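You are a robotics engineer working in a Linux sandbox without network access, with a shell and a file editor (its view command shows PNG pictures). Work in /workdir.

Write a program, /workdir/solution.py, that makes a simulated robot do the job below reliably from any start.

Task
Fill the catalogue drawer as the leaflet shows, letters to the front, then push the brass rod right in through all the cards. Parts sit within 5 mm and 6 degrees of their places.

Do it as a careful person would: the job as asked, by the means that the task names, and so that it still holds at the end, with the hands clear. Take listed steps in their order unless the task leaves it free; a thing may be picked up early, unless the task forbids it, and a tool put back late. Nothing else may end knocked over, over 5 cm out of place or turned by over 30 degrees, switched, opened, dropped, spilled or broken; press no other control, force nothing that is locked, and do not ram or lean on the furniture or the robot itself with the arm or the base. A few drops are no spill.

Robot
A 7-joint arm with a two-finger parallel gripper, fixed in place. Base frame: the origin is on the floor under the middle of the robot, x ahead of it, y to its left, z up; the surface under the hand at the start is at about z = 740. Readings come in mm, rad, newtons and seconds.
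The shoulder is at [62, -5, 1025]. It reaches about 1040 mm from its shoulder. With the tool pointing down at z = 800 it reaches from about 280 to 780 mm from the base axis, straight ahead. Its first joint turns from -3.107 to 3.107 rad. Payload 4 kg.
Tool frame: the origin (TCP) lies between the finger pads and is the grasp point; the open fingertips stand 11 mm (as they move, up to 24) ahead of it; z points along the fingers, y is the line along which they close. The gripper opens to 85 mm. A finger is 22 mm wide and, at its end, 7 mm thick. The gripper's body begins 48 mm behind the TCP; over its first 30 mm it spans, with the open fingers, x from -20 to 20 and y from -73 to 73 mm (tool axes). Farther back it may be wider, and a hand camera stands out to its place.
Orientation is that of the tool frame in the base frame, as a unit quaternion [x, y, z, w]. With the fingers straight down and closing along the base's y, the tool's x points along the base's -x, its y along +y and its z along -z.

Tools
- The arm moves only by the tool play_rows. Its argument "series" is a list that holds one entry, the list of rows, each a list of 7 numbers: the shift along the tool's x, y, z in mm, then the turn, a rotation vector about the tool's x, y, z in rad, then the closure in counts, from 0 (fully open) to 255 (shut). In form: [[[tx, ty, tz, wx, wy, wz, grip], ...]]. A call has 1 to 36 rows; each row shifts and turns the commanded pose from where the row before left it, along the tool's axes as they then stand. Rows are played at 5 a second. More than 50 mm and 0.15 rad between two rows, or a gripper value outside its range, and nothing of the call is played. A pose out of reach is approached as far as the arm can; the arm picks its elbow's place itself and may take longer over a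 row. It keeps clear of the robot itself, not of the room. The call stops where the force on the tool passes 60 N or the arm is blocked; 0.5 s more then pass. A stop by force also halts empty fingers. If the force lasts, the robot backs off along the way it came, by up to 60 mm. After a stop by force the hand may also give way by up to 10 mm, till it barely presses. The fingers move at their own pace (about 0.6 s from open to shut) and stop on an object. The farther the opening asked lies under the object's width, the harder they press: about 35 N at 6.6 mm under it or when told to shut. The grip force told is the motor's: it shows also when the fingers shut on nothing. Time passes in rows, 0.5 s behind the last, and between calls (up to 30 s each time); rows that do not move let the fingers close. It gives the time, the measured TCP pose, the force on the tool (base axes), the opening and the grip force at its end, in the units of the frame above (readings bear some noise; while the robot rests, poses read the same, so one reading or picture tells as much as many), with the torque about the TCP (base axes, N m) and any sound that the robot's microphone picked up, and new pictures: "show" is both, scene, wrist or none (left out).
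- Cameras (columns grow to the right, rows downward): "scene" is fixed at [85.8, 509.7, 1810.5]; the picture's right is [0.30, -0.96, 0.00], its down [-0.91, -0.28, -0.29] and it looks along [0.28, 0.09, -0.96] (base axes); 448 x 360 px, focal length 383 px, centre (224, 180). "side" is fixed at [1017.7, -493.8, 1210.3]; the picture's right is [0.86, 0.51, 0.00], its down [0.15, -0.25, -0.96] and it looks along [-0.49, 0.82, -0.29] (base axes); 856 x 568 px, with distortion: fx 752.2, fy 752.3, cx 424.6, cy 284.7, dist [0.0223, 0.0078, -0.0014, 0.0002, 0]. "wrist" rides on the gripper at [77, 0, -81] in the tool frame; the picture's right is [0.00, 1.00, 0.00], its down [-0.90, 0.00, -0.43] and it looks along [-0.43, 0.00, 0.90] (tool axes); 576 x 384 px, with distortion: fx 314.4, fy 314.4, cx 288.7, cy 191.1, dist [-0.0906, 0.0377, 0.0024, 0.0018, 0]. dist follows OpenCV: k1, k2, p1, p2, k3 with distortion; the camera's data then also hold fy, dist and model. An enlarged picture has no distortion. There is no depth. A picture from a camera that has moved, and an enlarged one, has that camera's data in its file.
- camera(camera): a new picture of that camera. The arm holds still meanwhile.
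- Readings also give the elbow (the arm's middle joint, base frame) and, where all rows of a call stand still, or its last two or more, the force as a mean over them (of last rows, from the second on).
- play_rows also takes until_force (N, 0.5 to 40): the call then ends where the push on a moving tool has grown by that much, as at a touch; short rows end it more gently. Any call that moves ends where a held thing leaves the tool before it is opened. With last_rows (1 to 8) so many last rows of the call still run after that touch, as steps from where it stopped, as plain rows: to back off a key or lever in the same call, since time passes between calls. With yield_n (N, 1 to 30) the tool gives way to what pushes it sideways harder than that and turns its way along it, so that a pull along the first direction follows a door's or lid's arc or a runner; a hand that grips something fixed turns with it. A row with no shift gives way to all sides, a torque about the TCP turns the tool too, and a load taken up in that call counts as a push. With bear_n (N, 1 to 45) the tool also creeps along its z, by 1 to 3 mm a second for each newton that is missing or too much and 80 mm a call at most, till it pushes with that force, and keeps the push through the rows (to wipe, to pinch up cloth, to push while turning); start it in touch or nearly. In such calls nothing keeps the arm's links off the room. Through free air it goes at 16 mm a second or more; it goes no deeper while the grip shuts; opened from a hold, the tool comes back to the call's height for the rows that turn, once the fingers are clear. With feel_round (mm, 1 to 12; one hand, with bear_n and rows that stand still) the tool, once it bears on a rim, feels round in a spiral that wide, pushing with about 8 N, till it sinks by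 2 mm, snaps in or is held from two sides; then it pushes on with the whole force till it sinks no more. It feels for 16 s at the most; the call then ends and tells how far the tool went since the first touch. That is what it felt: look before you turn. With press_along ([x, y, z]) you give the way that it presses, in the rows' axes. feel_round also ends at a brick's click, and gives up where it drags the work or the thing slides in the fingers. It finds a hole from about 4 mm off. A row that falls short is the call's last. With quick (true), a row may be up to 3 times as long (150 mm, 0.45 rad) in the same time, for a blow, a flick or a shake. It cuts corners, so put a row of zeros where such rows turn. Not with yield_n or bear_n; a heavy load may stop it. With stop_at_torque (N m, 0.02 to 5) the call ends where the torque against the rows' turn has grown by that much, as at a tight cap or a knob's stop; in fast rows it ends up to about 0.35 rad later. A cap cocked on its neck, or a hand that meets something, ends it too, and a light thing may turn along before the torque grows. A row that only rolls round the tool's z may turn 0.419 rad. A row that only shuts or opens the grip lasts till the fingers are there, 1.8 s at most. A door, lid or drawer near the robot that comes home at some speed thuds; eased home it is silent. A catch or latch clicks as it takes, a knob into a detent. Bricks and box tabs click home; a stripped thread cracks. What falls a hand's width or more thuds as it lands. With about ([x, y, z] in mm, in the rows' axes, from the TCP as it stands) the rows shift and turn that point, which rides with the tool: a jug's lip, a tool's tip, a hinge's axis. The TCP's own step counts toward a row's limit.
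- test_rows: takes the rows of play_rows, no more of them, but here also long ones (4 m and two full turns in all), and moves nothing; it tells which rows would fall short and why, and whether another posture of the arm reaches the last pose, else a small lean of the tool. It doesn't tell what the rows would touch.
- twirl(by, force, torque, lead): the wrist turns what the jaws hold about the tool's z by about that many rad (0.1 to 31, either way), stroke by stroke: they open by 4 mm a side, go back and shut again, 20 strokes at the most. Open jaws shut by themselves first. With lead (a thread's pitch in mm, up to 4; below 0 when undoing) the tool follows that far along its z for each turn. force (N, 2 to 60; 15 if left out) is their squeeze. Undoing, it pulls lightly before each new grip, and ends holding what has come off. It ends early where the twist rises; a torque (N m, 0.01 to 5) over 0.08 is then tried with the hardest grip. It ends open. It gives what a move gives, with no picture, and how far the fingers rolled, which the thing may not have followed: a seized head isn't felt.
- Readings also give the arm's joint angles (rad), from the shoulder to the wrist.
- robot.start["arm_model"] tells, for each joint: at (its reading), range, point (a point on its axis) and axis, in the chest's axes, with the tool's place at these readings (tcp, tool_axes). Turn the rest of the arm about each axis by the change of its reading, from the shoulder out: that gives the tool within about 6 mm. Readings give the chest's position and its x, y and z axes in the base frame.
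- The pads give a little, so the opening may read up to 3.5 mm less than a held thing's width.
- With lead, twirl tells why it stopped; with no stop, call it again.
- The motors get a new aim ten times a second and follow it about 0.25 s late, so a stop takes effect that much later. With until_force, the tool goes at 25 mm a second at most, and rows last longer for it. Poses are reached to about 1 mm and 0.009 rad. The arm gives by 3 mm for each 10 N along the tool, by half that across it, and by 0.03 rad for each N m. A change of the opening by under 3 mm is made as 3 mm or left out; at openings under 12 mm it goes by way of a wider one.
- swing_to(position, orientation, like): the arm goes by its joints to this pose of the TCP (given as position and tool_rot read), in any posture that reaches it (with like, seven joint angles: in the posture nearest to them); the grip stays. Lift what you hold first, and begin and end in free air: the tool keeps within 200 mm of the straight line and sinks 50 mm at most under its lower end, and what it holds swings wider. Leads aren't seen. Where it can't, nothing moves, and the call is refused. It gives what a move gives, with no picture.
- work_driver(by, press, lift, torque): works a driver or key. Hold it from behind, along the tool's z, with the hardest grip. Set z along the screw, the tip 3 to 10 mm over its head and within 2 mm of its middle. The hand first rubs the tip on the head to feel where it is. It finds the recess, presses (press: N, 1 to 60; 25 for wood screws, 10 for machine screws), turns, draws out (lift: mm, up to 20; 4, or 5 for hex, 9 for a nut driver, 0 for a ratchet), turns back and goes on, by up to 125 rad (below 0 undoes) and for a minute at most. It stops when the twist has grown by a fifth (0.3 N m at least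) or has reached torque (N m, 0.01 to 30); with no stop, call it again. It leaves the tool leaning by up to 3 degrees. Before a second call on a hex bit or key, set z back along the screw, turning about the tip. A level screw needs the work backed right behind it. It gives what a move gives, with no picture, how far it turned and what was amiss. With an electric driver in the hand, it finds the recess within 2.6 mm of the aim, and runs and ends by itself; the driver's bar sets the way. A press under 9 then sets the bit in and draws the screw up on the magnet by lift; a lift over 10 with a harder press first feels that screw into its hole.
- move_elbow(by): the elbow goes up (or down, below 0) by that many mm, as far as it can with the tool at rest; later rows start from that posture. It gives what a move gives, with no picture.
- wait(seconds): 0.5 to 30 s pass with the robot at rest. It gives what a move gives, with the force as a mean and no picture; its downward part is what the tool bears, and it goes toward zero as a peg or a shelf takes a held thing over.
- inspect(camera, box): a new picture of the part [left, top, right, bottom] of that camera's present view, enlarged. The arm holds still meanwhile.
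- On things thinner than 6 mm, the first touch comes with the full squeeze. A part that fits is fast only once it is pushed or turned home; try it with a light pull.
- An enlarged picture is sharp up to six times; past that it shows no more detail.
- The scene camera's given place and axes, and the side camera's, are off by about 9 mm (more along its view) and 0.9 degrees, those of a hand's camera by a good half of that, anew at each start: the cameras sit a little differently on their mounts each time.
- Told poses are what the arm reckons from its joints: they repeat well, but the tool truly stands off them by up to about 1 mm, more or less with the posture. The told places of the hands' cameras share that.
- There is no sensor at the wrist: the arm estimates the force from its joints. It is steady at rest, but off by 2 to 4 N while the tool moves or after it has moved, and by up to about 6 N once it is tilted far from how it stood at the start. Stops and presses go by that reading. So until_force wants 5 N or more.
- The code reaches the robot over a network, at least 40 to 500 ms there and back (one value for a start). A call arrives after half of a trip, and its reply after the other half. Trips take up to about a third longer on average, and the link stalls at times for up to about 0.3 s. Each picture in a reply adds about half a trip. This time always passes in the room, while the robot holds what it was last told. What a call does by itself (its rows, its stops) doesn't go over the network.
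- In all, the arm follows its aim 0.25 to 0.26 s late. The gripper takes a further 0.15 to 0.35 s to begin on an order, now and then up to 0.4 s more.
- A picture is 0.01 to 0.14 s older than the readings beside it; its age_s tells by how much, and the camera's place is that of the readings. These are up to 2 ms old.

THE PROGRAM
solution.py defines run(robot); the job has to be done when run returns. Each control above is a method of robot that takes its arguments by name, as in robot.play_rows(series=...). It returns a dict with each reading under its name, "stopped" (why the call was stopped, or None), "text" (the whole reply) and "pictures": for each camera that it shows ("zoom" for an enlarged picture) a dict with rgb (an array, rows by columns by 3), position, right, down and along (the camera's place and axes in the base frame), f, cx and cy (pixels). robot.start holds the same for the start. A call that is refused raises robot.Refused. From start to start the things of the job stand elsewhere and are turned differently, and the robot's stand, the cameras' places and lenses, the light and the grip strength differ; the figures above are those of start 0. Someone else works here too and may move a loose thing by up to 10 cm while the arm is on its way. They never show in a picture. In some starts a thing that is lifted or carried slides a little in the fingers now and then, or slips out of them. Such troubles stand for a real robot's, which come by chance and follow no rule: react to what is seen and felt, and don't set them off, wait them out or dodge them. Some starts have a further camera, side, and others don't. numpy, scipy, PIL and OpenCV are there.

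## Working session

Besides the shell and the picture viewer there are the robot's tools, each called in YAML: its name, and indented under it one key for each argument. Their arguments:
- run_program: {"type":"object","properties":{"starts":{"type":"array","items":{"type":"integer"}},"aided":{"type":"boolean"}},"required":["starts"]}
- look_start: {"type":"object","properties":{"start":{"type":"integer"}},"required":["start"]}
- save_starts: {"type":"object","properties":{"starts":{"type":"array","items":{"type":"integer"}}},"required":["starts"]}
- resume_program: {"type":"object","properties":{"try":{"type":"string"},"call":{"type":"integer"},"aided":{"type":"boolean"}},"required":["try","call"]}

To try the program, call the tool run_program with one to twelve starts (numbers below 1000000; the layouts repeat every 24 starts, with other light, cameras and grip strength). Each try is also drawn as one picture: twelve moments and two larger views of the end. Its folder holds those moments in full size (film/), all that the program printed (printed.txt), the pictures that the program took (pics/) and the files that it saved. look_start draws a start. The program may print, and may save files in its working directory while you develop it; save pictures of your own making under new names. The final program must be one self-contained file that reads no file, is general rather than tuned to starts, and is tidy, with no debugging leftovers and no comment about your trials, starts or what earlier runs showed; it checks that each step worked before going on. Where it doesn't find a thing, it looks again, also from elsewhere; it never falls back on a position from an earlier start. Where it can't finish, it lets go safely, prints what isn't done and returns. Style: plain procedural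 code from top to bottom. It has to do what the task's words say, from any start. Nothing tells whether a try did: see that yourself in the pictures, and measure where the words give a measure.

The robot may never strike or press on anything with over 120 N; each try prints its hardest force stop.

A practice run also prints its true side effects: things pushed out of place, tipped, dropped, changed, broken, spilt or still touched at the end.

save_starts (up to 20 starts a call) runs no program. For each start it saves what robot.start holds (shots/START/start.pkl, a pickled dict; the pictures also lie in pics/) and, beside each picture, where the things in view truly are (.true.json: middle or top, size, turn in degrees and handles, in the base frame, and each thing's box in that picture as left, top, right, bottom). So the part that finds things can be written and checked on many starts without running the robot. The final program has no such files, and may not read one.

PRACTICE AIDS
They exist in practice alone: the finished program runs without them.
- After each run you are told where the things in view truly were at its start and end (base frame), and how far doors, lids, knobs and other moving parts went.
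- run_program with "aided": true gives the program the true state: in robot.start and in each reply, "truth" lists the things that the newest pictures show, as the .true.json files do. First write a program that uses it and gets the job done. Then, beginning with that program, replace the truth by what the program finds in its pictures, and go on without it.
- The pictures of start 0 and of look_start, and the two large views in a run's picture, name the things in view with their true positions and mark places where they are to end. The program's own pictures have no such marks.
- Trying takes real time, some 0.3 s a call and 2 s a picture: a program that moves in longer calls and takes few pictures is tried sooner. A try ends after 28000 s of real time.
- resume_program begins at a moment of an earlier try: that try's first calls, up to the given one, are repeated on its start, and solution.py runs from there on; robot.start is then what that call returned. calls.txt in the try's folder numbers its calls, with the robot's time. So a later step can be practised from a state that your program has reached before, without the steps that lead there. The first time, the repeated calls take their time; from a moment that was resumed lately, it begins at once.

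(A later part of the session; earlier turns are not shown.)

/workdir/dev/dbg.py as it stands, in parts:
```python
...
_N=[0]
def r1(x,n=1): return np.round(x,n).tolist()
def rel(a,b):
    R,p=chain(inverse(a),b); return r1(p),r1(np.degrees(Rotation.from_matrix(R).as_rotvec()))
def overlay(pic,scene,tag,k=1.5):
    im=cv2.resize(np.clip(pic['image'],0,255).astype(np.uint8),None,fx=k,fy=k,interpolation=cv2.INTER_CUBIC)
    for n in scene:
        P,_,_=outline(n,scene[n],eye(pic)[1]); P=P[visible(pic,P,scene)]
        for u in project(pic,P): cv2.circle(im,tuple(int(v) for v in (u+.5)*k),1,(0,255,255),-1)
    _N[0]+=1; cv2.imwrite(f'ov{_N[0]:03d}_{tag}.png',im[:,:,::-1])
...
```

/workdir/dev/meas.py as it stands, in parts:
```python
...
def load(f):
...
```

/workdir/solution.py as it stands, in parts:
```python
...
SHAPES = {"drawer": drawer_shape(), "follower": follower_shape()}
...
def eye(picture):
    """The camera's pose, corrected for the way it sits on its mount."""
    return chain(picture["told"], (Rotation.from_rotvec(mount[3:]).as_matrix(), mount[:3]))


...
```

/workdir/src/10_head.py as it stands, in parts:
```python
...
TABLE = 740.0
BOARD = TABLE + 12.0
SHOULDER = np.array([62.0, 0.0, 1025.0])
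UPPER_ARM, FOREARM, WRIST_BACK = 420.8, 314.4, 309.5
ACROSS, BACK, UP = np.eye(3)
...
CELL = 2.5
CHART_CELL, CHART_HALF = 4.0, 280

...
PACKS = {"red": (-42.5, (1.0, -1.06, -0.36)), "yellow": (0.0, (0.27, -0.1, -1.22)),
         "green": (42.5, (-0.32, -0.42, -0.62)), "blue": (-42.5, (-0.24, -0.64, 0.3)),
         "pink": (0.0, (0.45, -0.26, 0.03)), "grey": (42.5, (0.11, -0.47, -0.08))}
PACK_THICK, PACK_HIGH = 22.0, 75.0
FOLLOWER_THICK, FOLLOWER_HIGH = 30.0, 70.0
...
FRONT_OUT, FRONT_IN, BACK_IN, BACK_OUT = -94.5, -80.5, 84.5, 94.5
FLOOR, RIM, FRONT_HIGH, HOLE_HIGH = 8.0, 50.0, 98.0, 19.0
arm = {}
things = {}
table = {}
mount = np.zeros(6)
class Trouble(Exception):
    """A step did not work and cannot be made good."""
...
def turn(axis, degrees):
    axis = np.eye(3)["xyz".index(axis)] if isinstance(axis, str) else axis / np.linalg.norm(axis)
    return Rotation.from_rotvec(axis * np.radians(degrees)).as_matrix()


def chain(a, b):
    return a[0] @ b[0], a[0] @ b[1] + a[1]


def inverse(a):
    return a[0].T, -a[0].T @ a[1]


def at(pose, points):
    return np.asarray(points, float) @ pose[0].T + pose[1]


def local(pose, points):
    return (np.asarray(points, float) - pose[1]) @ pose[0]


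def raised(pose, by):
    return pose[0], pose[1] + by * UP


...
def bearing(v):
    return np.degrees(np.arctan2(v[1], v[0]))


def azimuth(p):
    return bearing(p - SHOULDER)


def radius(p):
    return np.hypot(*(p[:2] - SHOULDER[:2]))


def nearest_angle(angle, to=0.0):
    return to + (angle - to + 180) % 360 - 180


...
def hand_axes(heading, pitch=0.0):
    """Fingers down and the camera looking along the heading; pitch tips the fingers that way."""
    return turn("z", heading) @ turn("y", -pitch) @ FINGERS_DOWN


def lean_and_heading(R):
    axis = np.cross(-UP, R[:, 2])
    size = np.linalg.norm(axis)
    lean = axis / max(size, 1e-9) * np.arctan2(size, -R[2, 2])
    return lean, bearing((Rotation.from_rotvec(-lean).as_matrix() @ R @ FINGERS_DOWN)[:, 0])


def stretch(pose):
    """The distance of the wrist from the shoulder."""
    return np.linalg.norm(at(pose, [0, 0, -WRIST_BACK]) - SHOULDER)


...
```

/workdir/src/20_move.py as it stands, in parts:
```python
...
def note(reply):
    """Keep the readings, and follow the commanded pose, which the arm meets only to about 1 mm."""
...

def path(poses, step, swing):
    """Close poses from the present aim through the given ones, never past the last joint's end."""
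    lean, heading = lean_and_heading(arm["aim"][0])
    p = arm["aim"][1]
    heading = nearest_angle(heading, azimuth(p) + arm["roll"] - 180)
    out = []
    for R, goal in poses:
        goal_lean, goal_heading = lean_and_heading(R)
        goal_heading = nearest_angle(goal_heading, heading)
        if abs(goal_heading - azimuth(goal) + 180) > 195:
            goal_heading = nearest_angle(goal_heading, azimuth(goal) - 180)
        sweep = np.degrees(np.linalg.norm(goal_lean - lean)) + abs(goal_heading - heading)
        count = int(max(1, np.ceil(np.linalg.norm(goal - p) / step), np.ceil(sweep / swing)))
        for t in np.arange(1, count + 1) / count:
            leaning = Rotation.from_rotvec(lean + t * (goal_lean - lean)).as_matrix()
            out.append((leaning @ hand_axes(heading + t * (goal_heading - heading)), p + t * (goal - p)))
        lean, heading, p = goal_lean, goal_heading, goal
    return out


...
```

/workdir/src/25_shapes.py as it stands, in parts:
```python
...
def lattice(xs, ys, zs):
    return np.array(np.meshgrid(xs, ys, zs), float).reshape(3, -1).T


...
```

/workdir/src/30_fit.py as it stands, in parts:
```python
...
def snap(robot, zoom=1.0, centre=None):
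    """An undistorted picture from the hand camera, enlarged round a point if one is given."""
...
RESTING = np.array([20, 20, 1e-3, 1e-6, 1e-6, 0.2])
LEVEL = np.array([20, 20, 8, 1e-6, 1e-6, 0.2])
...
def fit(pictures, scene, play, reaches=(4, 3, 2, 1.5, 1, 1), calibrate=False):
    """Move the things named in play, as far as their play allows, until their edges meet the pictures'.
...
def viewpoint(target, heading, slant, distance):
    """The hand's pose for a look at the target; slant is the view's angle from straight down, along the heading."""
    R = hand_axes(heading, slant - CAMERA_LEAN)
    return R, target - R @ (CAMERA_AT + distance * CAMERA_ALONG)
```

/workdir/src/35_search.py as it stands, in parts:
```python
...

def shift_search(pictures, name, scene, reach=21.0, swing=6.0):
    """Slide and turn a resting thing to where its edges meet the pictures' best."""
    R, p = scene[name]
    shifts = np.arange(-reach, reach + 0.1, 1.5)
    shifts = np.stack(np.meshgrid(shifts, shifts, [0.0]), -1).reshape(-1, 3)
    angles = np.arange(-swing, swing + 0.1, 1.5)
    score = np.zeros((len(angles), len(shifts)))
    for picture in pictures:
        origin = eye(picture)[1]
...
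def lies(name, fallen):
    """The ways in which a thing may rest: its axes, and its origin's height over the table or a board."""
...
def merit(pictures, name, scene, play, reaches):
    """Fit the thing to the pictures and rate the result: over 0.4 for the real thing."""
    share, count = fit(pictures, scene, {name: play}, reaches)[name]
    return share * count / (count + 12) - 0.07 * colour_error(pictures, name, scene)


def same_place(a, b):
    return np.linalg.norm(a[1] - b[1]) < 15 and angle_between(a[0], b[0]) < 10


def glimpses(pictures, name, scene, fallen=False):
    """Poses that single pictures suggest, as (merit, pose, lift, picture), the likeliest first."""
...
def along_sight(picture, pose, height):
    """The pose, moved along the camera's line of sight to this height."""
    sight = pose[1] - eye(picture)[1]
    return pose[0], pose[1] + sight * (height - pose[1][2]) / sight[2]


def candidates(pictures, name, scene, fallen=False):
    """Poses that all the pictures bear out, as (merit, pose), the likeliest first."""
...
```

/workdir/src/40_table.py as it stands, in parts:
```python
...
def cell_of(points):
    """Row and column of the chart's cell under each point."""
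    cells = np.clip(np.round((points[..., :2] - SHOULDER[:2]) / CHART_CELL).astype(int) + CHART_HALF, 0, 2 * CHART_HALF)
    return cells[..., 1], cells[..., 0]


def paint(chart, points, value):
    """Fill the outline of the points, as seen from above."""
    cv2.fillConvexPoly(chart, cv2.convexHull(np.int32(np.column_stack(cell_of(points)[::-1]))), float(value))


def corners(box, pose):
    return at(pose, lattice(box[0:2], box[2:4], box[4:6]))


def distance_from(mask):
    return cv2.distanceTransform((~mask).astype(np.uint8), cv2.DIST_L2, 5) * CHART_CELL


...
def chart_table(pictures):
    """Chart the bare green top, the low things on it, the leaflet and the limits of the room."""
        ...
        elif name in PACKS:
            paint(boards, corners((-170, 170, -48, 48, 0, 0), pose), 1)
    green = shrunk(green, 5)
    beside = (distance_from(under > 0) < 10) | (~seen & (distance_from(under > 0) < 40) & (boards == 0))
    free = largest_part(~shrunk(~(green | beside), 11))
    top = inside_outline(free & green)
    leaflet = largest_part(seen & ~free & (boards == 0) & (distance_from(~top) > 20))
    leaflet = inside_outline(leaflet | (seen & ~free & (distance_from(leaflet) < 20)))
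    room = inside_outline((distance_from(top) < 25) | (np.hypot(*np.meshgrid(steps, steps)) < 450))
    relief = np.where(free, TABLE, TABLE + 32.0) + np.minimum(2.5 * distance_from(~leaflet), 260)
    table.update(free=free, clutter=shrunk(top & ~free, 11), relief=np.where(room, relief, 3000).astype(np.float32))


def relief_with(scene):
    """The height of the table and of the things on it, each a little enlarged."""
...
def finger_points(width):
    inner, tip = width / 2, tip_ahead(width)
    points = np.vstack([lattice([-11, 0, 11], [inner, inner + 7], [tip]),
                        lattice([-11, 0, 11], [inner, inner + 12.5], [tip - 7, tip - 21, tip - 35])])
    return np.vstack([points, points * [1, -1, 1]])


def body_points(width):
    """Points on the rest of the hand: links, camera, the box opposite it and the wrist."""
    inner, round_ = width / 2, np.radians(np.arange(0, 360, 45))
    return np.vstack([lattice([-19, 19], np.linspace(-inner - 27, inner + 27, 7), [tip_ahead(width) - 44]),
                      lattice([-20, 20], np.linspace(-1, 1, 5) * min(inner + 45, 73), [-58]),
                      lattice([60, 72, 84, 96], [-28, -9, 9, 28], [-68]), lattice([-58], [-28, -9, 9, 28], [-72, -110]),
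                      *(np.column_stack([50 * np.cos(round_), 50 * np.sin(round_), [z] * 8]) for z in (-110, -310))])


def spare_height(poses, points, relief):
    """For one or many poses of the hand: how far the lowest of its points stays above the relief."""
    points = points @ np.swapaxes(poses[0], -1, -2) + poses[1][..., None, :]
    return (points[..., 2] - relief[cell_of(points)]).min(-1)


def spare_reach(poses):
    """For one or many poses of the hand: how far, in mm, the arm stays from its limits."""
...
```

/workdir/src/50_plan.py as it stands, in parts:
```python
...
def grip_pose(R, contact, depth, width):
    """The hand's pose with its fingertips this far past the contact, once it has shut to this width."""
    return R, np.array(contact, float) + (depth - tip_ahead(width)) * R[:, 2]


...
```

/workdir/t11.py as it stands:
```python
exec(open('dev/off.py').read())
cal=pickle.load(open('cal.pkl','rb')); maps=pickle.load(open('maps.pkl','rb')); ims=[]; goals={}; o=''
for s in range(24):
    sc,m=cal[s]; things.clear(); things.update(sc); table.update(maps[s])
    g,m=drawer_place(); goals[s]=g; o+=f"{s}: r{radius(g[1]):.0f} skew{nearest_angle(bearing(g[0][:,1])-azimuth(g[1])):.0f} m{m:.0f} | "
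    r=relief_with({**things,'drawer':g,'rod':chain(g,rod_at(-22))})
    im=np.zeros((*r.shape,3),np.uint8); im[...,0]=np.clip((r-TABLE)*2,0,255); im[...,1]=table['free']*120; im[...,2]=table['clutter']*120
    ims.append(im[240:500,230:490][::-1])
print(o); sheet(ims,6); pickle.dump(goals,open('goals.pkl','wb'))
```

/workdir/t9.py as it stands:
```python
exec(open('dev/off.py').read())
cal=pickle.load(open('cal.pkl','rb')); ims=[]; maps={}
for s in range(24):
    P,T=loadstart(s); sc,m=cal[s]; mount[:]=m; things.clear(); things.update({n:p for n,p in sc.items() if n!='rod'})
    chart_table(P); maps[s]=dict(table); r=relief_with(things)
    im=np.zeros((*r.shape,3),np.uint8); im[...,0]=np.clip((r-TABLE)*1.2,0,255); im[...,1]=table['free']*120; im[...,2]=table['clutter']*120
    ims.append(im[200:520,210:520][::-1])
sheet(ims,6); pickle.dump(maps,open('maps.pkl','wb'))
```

```bash
cd /workdir
cat > mk <<'EOF'
#!/bin/bash
cd /workdir
if [ $# -eq 0 ]; then cat src/*.py | grep -v '#dbg$' > solution.py; else cat src/*.py "$@" > solution.py; fi
python -m py_compile solution.py
EOF
python - <<'EOF'
s=open('src/40_table.py').read()
s=s.replace('''lattice([-20, 20], np.linspace(-1, 1, 5) * min(inner + 45, 73), [-58]),
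''','''lattice([-20, 20], [-min(inner + 45, 73), min(inner + 45, 73)], [-58]),
                      lattice([-20, 20], [-28, -9, 9, 28], [-48]),
''')
open('src/40_table.py','w').write(s)
s=open('src/20_move.py').read()
a=s.index('def path')
s=s[:a]+'''def path(poses, step, swing, about):
    """Close poses from the present aim through the given ones, never past the last joint's end.

    The point "about", in the tool's frame, goes in straight lines.
    """
    lean, heading = lean_and_heading(arm["aim"][0])
    p = at(arm["aim"], about)
    heading = nearest_angle(heading, azimuth(arm["aim"][1]) + arm["roll"] - 180)
    out = []
    for pose in poses:
        goal, (goal_lean, goal_heading) = at(pose, about), lean_and_heading(pose[0])
        goal_heading = nearest_angle(goal_heading, heading)
        if abs(goal_heading - azimuth(pose[1]) + 180) > 195:
            goal_heading = nearest_angle(goal_heading, azimuth(pose[1]) - 180)
        sweep = np.degrees(np.linalg.norm(goal_lean - lean)) + abs(goal_heading - heading)
        length = np.linalg.norm(goal - p) + np.radians(sweep) * np.linalg.norm(about)
        count = int(max(1, np.ceil(length / step), np.ceil(sweep / swing)))
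        for t in np.arange(1, count + 1) / count:
            R = Rotation.from_rotvec(lean + t * (goal_lean - lean)).as_matrix()
            R = R @ hand_axes(heading + t * (goal_heading - heading))
            out.append((R, p + t * (goal - p) - R @ about))
        lean, heading, p = goal_lean, goal_heading, goal
    return out


def move(robot, *poses, width=None, step=40.0, swing=8.0, touch=None, about=(0, 0, 0)):
    """Move through the poses, at most step mm and swing degrees a row. True if it got there."""
    if width is not None:
        arm["grip"] = float(np.clip(255 * (1 - width / 85.3), 0, 255))
    points = path(poses, step, swing, about)
    extra = {"until_force": touch} if touch else {}
    for first in range(0, len(points), 36):
        rows, last = [], arm["aim"]
        for point in points[first:first + 36]:
            R, shift = chain(inverse(last), point)
            rows.append([float(v) for v in (*shift, *Rotation.from_matrix(R).as_rotvec(), arm["grip"])])
            last = point
        reply = robot.play_rows(series=[rows], **extra)
        arm["aim"] = last
        note(reply)
        if arm["stopped"] or np.linalg.norm(arm["pose"][1] - last[1]) > 6:
            log('   move short', arm['stopped'], rel(last, arm['pose']), r1(arm['force']), r1(reply['joint angles'], 2))  #dbg
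            return False
    return True


def jaws(robot, width):
    """Set the opening with the arm at rest; returns the opening read."""
    arm["grip"] = float(np.clip(255 * (1 - width / 85.3), 0, 255))
    note(robot.play_rows(series=[[[0.0] * 6 + [arm["grip"]]] * 2]))
    return arm["width"]


def within_reach(pose):
    """The pose, drawn in towards the robot or pushed out as far as the arm's length asks."""
    R, p = pose
    outward = turn("z", azimuth(p))[:, 0]
    for _ in range(80):
        if stretch((R, p)) < 275:
            p = p + 3 * outward + 2 * UP
        elif spare_reach((R, p)) < 2:
            p = p - 4 * outward
    return R, p


def overhead(pose):
    """The pose, raised until the hand and what it holds are above everything on the table."""
    points = np.vstack([finger_points(22), body_points(22), arm["load"]])
    return within_reach(raised(pose, max(0.0, CLEAR - at(pose, points)[:, 2].min())))


def travel(robot, goal, width=None, about=(0, 0, 0)):
    """Go up, across and down to the goal. True if it got there."""
    for _ in range(2):
        if move(robot, overhead(arm["aim"]), overhead(goal), goal, width=width, about=about):
            return True
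        if len(arm["load"]) and arm["width"] < 2:
            break
    return False
'''
open('src/20_move.py','w').write(s)
s=open('src/10_head.py').read()
s=s.replace("BOARD = TABLE + 12.0\n","BOARD = TABLE + 12.0\nCLEAR = TABLE + 140.0\n").replace("table = {}","stowed = {}\ntable = {}")
open('src/10_head.py','w').write(s)
EOF
cat >> src/50_plan.py <<'EOF'


def place_in_drawer(name):
    """In the drawer's frame: where a pack or the follower belongs."""
    index = list(PACKS).index(name) if name in PACKS else len(PACKS)
    half = (PACK_THICK if name in PACKS else FOLLOWER_THICK) / 2
    return np.eye(3), np.array([0, FRONT_IN + index * PACK_THICK + half, FLOOR])


def grips(name):
    """The ways to hold a pack or the follower: poses in its frame, openings, held widths and costs."""
    half, high = (PACK_THICK / 2, PACK_HIGH) if name in PACKS else (FOLLOWER_THICK / 2, FOLLOWER_HIGH)
    ways = []
    for pitch in range(-60, 61, 5):
        sine, cosine = abs(np.sin(np.radians(pitch))), np.cos(np.radians(pitch))
        if name == "follower":
            ways += [(grip_pose(hand_axes(heading, pitch), (0, 0, 93), 12 if abs(pitch) < 35 else 7, 22), 45, 22,
                      0.3 * abs(np.sin(np.radians(heading + 90)))) for heading in range(0, 360, 15)]
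        for heading, x in ((heading, x) for heading in (0, 180) for x in (-38, 0, 38)):
            R = hand_axes(heading, pitch)
            if name in PACKS:
                deep = 29 if PACKS[name][0] else 25
                ways.append((grip_pose(R, (x, 0, high - deep + 11 * sine + 10 * cosine), 10, 22), 50, 22, abs(x) / 15))
            for side, lowest in ((side, lowest) for side in (-90, 90) for lowest in (3, 14.5) if lowest < half):
                contact = turn("x", side) @ [x, 0, lowest + 11 * sine - half] + [0, 0, high / 2]
                ways.append((grip_pose(turn("x", side) @ R, contact, 0, high), 85, high, 1 + abs(x) / 40 + lowest / 15))
    body, top = np.reshape(SHAPES[name]["boxes"][0], (3, 2)), np.reshape(SHAPES[name]["boxes"][-1], (3, 2))
    top[2, 0] = high

    def touches(box, points, margin):
        return ((points > box[:, 0] - margin) & (points < box[:, 1] + margin)).all(1).any()

    ways = [way for way in ways
            if not any(touches(box, at(way[0], body_points(way[2])[14:]), 6) for box in (body, top))
            and not (way[1] == 85 and touches(top, at(way[0], finger_points(way[2] + 2)), 7))]
    poses, openings, widths, costs = zip(*ways)
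    return tuple(np.array(part) for part in zip(*poses)), np.array(openings), np.array(widths), np.array(costs)


def grip_costs(ways, pose, relief, in_drawer=False):
    """What each way to hold a thing costs with the thing in this pose; infinite where it is not possible."""
    R, p = pose[0] @ ways[0][0], at(pose, ways[0][1])
    lean, reach = np.degrees(np.arccos(np.clip(-R[:, 2, 2], -1, 1))), spare_reach((R, p))
    costs = np.full(len(p), np.inf)
    for opening in set(ways[1]):
        some = np.flatnonzero((ways[1] == opening) & (lean < 61) & (reach > 6))
        if in_drawer and opening == 85:
            continue
        hands = R[some], p[some]
        fingers = spare_height(hands, finger_points(34 if in_drawer else opening - 1), relief[1])
        body = spare_height(hands, body_points(opening)[14 * in_drawer:], relief[0])
        clear = (body > 3) & ((fingers > 1) | (in_drawer and opening == 50))
        cost = (lean[some] / 30) ** 2 + 1.5 * np.exp(-reach[some] / 12) + 2 * np.exp(-np.maximum(body, 0) / 8)
        costs[some[clear]] = (cost + ways[3][some] / 2)[clear]
    return costs


def resting_places(name, relief):
    """Poses in which a thing could be set down on the bare table."""
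    room = distance_from(relief > TABLE + 1)
    spots = [SHOULDER * [1, 1, 0] + far * turn("z", side)[:, 0]
             for far in range(440, 800, 30) for side in np.arange(-90, 150, 3.0)]
    places = []
    for R, lift in lies(name, True):
        outer = np.vstack([corners(box, (R, np.zeros(3))) for box in SHAPES[name]["boxes"]])
        low, high = outer.min(0), outer.max(0)
        under = lattice(np.linspace(low[0], high[0], 7), np.linspace(low[1], high[1], 7), [0])
        for yaw in range(0, 360, 15):
            places += [(turn("z", yaw) @ R, spot + (TABLE + lift) * UP) for spot in spots if room[cell_of(spot)] > 18
                       and room[cell_of(under @ turn("z", yaw).T + spot)].min() > 18]
    places.sort(key=lambda place: np.linalg.norm(place[1] - things[name][1]))
    return places[:2500]


def choose_grip(name):
    """How to take a thing next: the grip, the opening, the width, and a place to set it down if it needs a new grip."""
    ways = grips(name)
    relief = relief_with({other: pose for other, pose in things.items() if other != name})
    relief = relief, np.where(relief == TABLE + 32, BOARD, relief)
    here = grip_costs(ways, things[name], relief)
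    direct = to_go = grip_costs(ways, chain(things["drawer"], place_in_drawer(name)), relief, True)
    rest = None
    if (here + direct).min() > 6:
        places = resting_places(name, relief[0])
        costs = np.array([grip_costs(ways, place, relief) + np.linalg.norm(place[1] - things[name][1]) / 300
                          for place in places]).reshape(-1, len(here))
        for _ in range(2 if places else 0):
            via = costs + (costs + to_go).min(1, keepdims=True) + 4
            to_go = np.minimum(direct, via.min(0))
    best = np.argmin(here + to_go)
    if np.isinf(here[best] + to_go[best]):
        raise Trouble(f"the {name} lies where the hand cannot take it")
    if to_go[best] < direct[best]:
        rest = places[np.argmin(via[:, best])]
    log('  grip', name, 'cost', r1(here[best]), r1(to_go[best]), r1(direct[best]), 'open', ways[1][best], 'lean', r1(np.degrees(np.arccos(-(things[name][0] @ ways[0][0][best])[2, 2]))), 'rest', rest and (r1(rest[1], 0), r1(rest[0][:, 2])))  #dbg
    return (ways[0][0][best], ways[0][1][best]), ways[1][best], ways[2][best], rest
EOF
sed -i 's/^def r1(x,n=1)/def log(*a): print(f"[{len(_LOG)}]",*a)\ndef r1(x,n=1)/' dev/dbg.py
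echo '_LOG=[]' >> dev/off.py
cat > t12.py <<'EOF'
exec(open('dev/off.py').read())
import time
cal=pickle.load(open('cal.pkl','rb')); maps=pickle.load(open('maps.pkl','rb')); goals=pickle.load(open('goals.pkl','rb'))
_log=log
for s in map(int,sys.argv[1:]):
    sc,m=cal[s]; things.clear(); things.update(sc); table.update(maps[s]); things['drawer']=goals[s]; o=f'{s}: '
    log=lambda *a:None
    for n in PACKS:
        g=choose_grip(n); o+=f"{np.degrees(np.arccos(-g[0][0][2,2])):.0f}{'R' if g[3] else ''} "; things[n]=chain(goals[s],place_in_drawer(n))
    t=time.time(); o+='| fol '
    for k in range(4):
        try: g=choose_grip('follower')
        except Trouble as e: o+='FAIL'; break
        P=g[3] or chain(goals[s],place_in_drawer('follower')); ln=lambda P: f"{np.degrees(np.arccos(-(P[0]@g[0][0])[2,2])):.0f}"
        o+=f"open{g[1]} {ln(things['follower'])}>{ln(P)} "
        if not g[3]: break
        o+=f"rest r{radius(P[1]):.0f} az{azimuth(P[1]):.0f} up{P[0][2,2]:.0f} ; "; things['follower']=g[3]
    print(o,round(time.time()-t))
EOF
python t12.py $(seq 0 23)
```

```text
0: 0 0 10 25 0 5 | fol open85 45>45 rest r770 az57 up0 ; open45 57>50  4
1: 0 0 0 0 0 0 | fol open45 0>0  0
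2: 0 0 0 0 0 0 | fol open45 20>20  0
3: 0 0 0 5 0 0 | fol open45 15>15  0
4: 0 0 0 0 0 0 | fol open45 0>0  0
5: 0 0 0 0 0 0 | fol open45 10>10  0
6: 0 0 0 0 0 0 | fol open45 0>0  0
7: 0 0 0 0 0 0 | fol open45 0>0  0
8: 0 0 0 0 0 0 | fol open45 0>0  0
9: 0 0 0 0 0 0 | fol open85 10>10 rest r710 az30 up0 ; open45 40>50  5
10: 0 0 0 0 0 0 | fol open45 0>0  0
11: 0 0 0 15 0 0 | fol FAIL 3
12: 0 0 0 0 0 0 | fol open45 10>10  0
13: 0 0 0 0 0 0 | fol open45 10>10  0
14: 0 0 0 5 0 0 | fol open85 40>50 rest r770 az93 up0 ; open45 47>45  4
15: 0 0 0 5 0 0 | fol open45 15>15  0
16: 0 0 0 10 0 0 | fol open45 25>25  0
17: 0 0 0 10 0 0 | fol open85 40>50 rest r770 az96 up0 ; open45 52>45  7
18: 0 0 0 10 0 0 | fol open45 10>10  0
19: 0 0 0 15 0 0 | fol open45 5>5  0
20: 0 0 0 5 0 0 | fol open45 0>0  0
21: 0 0 0 5 0 0 | fol open45 40>50 rest r470 az78 up1 ; open45 0>0  5
22: 0 0 0 0 0 0 | fol open45 10>10  0
23: 0 0 0 5 0 0 | fol open45 20>20  0<string>:930: RuntimeWarning: invalid value encountered in arccos
```

```bash
cd /workdir; python - <<'EOF'
s=open('src/50_plan.py').read()
s=s.replace("costs[some[clear]] = (cost + ways[3][some] / 2)[clear]","costs[some[clear]] = (cost + ways[3][some] / 2 + 5 * np.abs(R[some, 2, 1]))[clear]")
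open('src/50_plan.py','w').write(s)
EOF
cat > t13.py <<'EOF'
exec(open('dev/off.py').read())
cal=pickle.load(open('cal.pkl','rb')); maps=pickle.load(open('maps.pkl','rb')); goals=pickle.load(open('goals.pkl','rb'))
s=11; sc,m=cal[s]; things.update(sc); table.update(maps[s]); things['drawer']=goals[s]
for n in PACKS: things[n]=chain(goals[s],place_in_drawer(n))
ways=grips('follower'); relief = relief_with({o:p for o,p in things.items() if o!='follower'}); rf=np.where(relief == TABLE + 32, BOARD, relief)
P=things['follower']; R,p=P[0]@ways[0][0],at(P,ways[0][1]); reach=spare_reach((R,p))
for i in np.flatnonzero((reach>0)&(R[:,2,2]<-.45)&(ways[1]==85)):
    print(ways[1][i],r1(ways[0][1][i],0),r1(R[i][:,2],2),r1(R[i][2,0]),r1(reach[i]),r1(spare_height((R[i],p[i]),finger_points(84),rf)),r1(spare_height((R[i],p[i]),body_points(85),relief)))
EOF
python t13.py | head -30
```

```text
85 [-52.0, -6.0, 35.0] [0.78, 0.38, -0.5] 0.9 8.4 5.5 -2127.6
85 [-52.0, -17.0, 35.0] [0.78, 0.38, -0.5] 0.9 10.1 17.0 -2116.1
85 [-51.0, -6.0, 35.0] [0.74, 0.36, -0.57] 0.8 11.3 5.8 -2101.8
85 [-51.0, -18.0, 35.0] [0.74, 0.36, -0.57] 0.8 12.6 17.3 -2090.3
85 [-50.0, -7.0, 35.0] [0.69, 0.33, -0.64] 0.8 12.8 6.1 -2077.2
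85 [-50.0, -18.0, 35.0] [0.69, 0.33, -0.64] 0.8 13.8 17.6 -2065.7
85 [-49.0, -7.0, 35.0] [0.64, 0.31, -0.71] 0.7 13.0 6.5 -2053.9
85 [-49.0, -19.0, 35.0] [0.64, 0.31, -0.71] 0.7 13.6 18.0 -2042.4
85 [27.0, -19.0, 35.0] [0.64, 0.31, -0.71] 0.7 3.2 6.0 11.7
85 [-48.0, -8.0, 35.0] [0.58, 0.28, -0.77] 0.6 11.8 6.8 -2032.1
85 [-48.0, -19.0, 35.0] [0.58, 0.28, -0.77] 0.6 12.1 18.3 -2020.6
85 [-47.0, -8.0, 35.0] [0.52, 0.25, -0.82] 0.6 9.3 7.0 -2003.7
85 [-47.0, -19.0, 35.0] [0.52, 0.25, -0.82] 0.6 9.3 18.5 -1992.2
85 [-46.0, -8.0, 35.0] [0.45, 0.22, -0.87] 0.5 5.4 7.2 23.9
85 [-46.0, -19.0, 35.0] [0.45, 0.22, -0.87] 0.5 5.3 18.7 35.4
85 [-45.0, -7.0, 35.0] [0.38, 0.18, -0.91] 0.4 0.3 7.4 28.3
85 [-45.0, -7.0, 35.0] [0.38, 0.18, -0.91] -0.4 0.3 7.4 11.4
85 [-46.0, -8.0, 35.0] [0.45, 0.22, -0.87] -0.5 5.4 7.2 1.5
85 [-46.0, -19.0, 35.0] [0.45, 0.22, -0.87] -0.5 5.3 18.7 13.0
85 [-47.0, -8.0, 35.0] [0.52, 0.25, -0.82] -0.6 9.3 7.0 -2003.7
85 [-47.0, -19.0, 35.0] [0.52, 0.25, -0.82] -0.6 9.3 18.5 -1992.2
85 [-48.0, -8.0, 35.0] [0.58, 0.28, -0.77] -0.6 11.8 6.8 -2032.1
85 [-48.0, -19.0, 35.0] [0.58, 0.28, -0.77] -0.6 12.1 18.3 -2020.6
85 [-49.0, -7.0, 35.0] [0.64, 0.31, -0.71] -0.7 13.0 6.5 -2053.9
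85 [-49.0, -19.0, 35.0] [0.64, 0.31, -0.71] -0.7 13.6 18.0 -2042.4
85 [27.0, -19.0, 35.0] [0.64, 0.31, -0.71] -0.7 3.2 6.0 11.7
85 [-50.0, -7.0, 35.0] [0.69, 0.33, -0.64] -0.8 12.8 6.1 -2077.2
85 [-50.0, -18.0, 35.0] [0.69, 0.33, -0.64] -0.8 13.8 17.6 -2065.7
85 [-51.0, -6.0, 35.0] [0.74, 0.36, -0.57] -0.8 11.3 5.8 -2101.8
85 [-51.0, -18.0, 35.0] [0.74, 0.36, -0.57] -0.8 12.6 17.3 -2090.3
```

```bash
cd /workdir; python - <<'EOF'
s=open('src/40_table.py').read()
a=s.index('    room = inside_outline'); b=s.index('    relief = np.where(free')
s=s[:a]+'''    far = np.hypot(*np.meshgrid(steps, steps))
    front = cells[(top & (far < far[top].min() + 12)).ravel()].mean(0) - SHOULDER
    room = np.zeros(shape, np.uint8)
    edge = cells[(distance_from(top) < 25).ravel()]
    paint(room, np.vstack([edge, edge - front]), 1)
    room = (room > 0) | (far < 450)
'''+s[b:]
open('src/40_table.py','w').write(s)
s=open('src/35_search.py').read()
s=s.replace("def shift_search(pictures, name, scene, reach=21.0, swing=6.0):","def shift_search(pictures, name, scene, reach=21.0, swing=6.0):")
open('src/35_search.py','w').write(s)
EOF
python t9.py; python t12.py 0 9 11 14 17 21 2>/dev/null
cat > src/60_look.py <<'EOF'


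# ---------------------------------------------------------------- looking

def look_at(robot, target, views, distance):
    """Pictures of a place; a view is a heading, counted from the way out from the robot, and a slant."""
    pictures = []
    for heading, slant in views:
        pose = overhead(viewpoint(target, azimuth(target) + heading, slant, distance))
        travel(robot, pose, width=None if len(arm["load"]) else 85)
        pictures.append(snap(robot))
    return pictures


def survey(robot, far=570.0, heading=180, slant=-20):
    """Pictures of the whole working area, which the fixed camera is aimed at."""
    pictures, sides = [], table["bearing"] + np.array([-33.0, -4.0, 25.0])
    for side in sides[::-1] if azimuth(arm["aim"][1]) > table["bearing"] else sides:
        target = np.r_[(SHOULDER + far * turn("z", side)[:, 0])[:2], TABLE]
        pictures += look_at(robot, target, [(heading, slant)], 490)
    return pictures


def calibrate(robot):
    """Find the drawer, and from several views of it how the hand camera sits on its mount."""
    pictures = []
    for view in SURVEYS:
        pictures += survey(robot, *view)
        found = glimpses(pictures, "drawer", {})
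        if found and found[0][0] > 0.5:
            break
    else:
        raise Trouble("the drawer was not found")
    drawer = along_sight(found[0][3], found[0][1], TABLE)
    across = turn("z", azimuth(drawer[1]))
    for side, heading in ((1, 100), (-1, 260)):
        pictures += look_at(robot, drawer[1] + across @ [-70, 110 * side, 0], [(heading, 15)], 400)
    rows, places = [np.hstack([np.eye(3) / 8, np.zeros((3, 2))])], [np.zeros(3)]
    for picture in pictures:
        trial = {"drawer": drawer}
        shift_search([picture], "drawer", trial, 30)
        if merit([picture], "drawer", trial, LEVEL, (6, 4, 3, 2, 1.5, 1)) > 0.55:
            rows.append(np.hstack([eye(picture)[0], -np.eye(3)[:, :2]]) / 2)
            places.append((TABLE * UP - trial["drawer"][1]) / 2)
    if len(rows) > 2:
        solved = np.linalg.lstsq(np.vstack(rows), np.concatenate(places), rcond=None)[0]
        mount[:3] += solved[:3]
        drawer = drawer[0], np.r_[solved[3:], TABLE]
    things["drawer"] = drawer
    if fit(pictures, things, {"drawer": RESTING}, (8, 6, 5, 4, 3, 2, 1.5, 1, 1), True)["drawer"][0] < 0.6:
        raise Trouble("the views of the drawer do not agree")
    log('calibrated', r1(mount[:3]), r1(mount[3:] * 1e3), len(rows))  #dbg
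    return [{key: value for key, value in picture.items() if isinstance(key, str)} for picture in pictures]


def sure(found):
    return bool(found) and found[0][0] > 0.52 and all(
        worth < found[0][0] - 0.06 or same_place(pose, found[0][1]) or same_place(reversed_(pose), found[0][1])
        and worth < found[0][0] - 0.06 for worth, pose in found[1:])


def find_near(robot, name, place, distance):
    """Look for a thing round a place, from three sides. True if it is there."""
    target = np.r_[place[:2], TABLE + 30]
    pictures = look_at(robot, target, [(110, 10), (180, -22), (250, 10)], distance)
    for fallen in (False, True):
        found = candidates(pictures, name, things, fallen)
        log('  near', name, fallen, [(r1(w, 2), r1(p[1], 0), r1(bearing(p[0][:, 0]), 0)) for w, p in found[:3]])  #dbg
        if found and found[0][0] > 0.5:
            things[name] = found[0][1]
            return True
    return False


def find(robot, name, pictures=()):
    """Look for a thing where it was last seen, then all over the table."""
    if name in things and find_near(robot, name, things.pop(name)[1], 330):
        return
    for view in SURVEYS:
        pictures, tried = pictures or survey(robot, *view), []
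        for fallen in (False, True):
            found = candidates(pictures, name, things, fallen)
            log('  wide', name, fallen, [(r1(w, 2), r1(p[1], 0)) for w, p in found[:3]])  #dbg
            for worth, pose in found[:2]:
                if worth > 0.33 and all(np.linalg.norm(pose[1] - place) > 60 for place in tried):
                    tried.append(pose[1])
                    if find_near(robot, name, pose[1], 290):
                        return
        pictures = ()
    raise Trouble(f"the {name} was not found")


def take_stock(robot):
    """Find the drawer, the packs and, if it shows, the follower, and chart the table."""
    pictures = calibrate(robot)
    for name in [*PACKS, "follower"]:
        found = candidates(pictures, name, things)
        log(' stock', name, [(r1(w, 2), r1(p[1], 0), r1(bearing(p[0][:, 0]), 0)) for w, p in found[:2]])  #dbg
        if found and found[0][0] > 0.58:
            things[name] = found[0][1]
    fit(pictures, things, {name: RESTING for name in things}, (2, 1.5, 1, 1), True)
    for name in PACKS:
        if name not in things:
            find(robot, name, pictures)
    chart_table(pictures)


def still_there(robot, name):
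    """Take a picture from where the hand is and place the thing anew. True if it shows where it was."""
    picture, trial = snap(robot), dict(things)
    worth = merit([picture], name, trial, RESTING, (3, 2, 1.5, 1, 1))
    shifted = dict(things)
    shift_search([picture], name, shifted)
    other = merit([picture], name, shifted, RESTING, (3, 2, 1.5, 1, 1))
    worth, pose = max((worth, trial[name]), (other, shifted[name]), key=lambda item: item[0])
    log('  there', name, r1(worth, 2), rel(things[name], pose))  #dbg
    if worth > 0.35:
        things[name] = pose
    return picture if worth > 0.35 else None


def in_hand(picture, name, held, play):
    """The thing's pose in the tool's frame, allowing for its having slid or turned between the pads."""
    down = local((arm["pose"][0], np.zeros(3)), -UP) * [1, 0, 1]
    best = -9, held
    for slid, turned in ((slid, turned) for slid in (0, 7, 14, 21) for turned in (0, -6, 6, -13, 13)):
        start = chain((turn("y", turned), slid * down / np.linalg.norm(down)), held)
        trial = {**things, name: chain(arm["pose"], start)}
        worth = merit([picture], name, trial, play, (5, 4, 3, 2, 1.5, 1, 1)) - 0.002 * (slid + abs(turned))
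        if worth > best[0]:
            best = worth, chain(inverse(arm["pose"]), trial[name])
    log('  in hand', name, r1(best[0], 2), rel(held, best[1]))  #dbg
    overlay(picture, {**things, name: chain(arm["pose"], best[1])}, name + '_held', 1)  #dbg
    return best[1] if best[0] > 0.25 else held
EOF
python - <<'EOF'
s=open('/workdir/src/60_look.py').read()
a=s.index('def sure'); b=s.index('def find_near'); s=s[:a]+s[b:]
open('/workdir/src/60_look.py','w').write(s)
s=open('/workdir/src/10_head.py').read()
s=s.replace("CHART_CELL,","SURVEYS = ((570, 180, -20), (600, 120, 8), (720, 180, -25))\nCHART_CELL,")
open('/workdir/src/10_head.py','w').write(s)
EOF
```

```text
0: 0 0 10 25 0 5 | fol open85 45>45 rest r770 az57 up0 ; open45 57>50  4
9: 0 0 0 0 0 0 | fol open85 10>10 rest r710 az30 up0 ; open45 40>50  5
11: 0 0 0 15 0 0 | fol open85 35>55 rest r770 az54 up0 ; open45 52>40  5
14: 0 0 0 5 0 0 | fol open85 45>45 rest r770 az96 up0 ; open45 60>30  3
17: 0 0 0 10 0 0 | fol open85 45>45 rest r770 az57 up0 ; open45 45>45  3
21: 0 0 0 5 0 0 | fol open45 40>50 rest r470 az78 up1 ; open45 0>0  4
```

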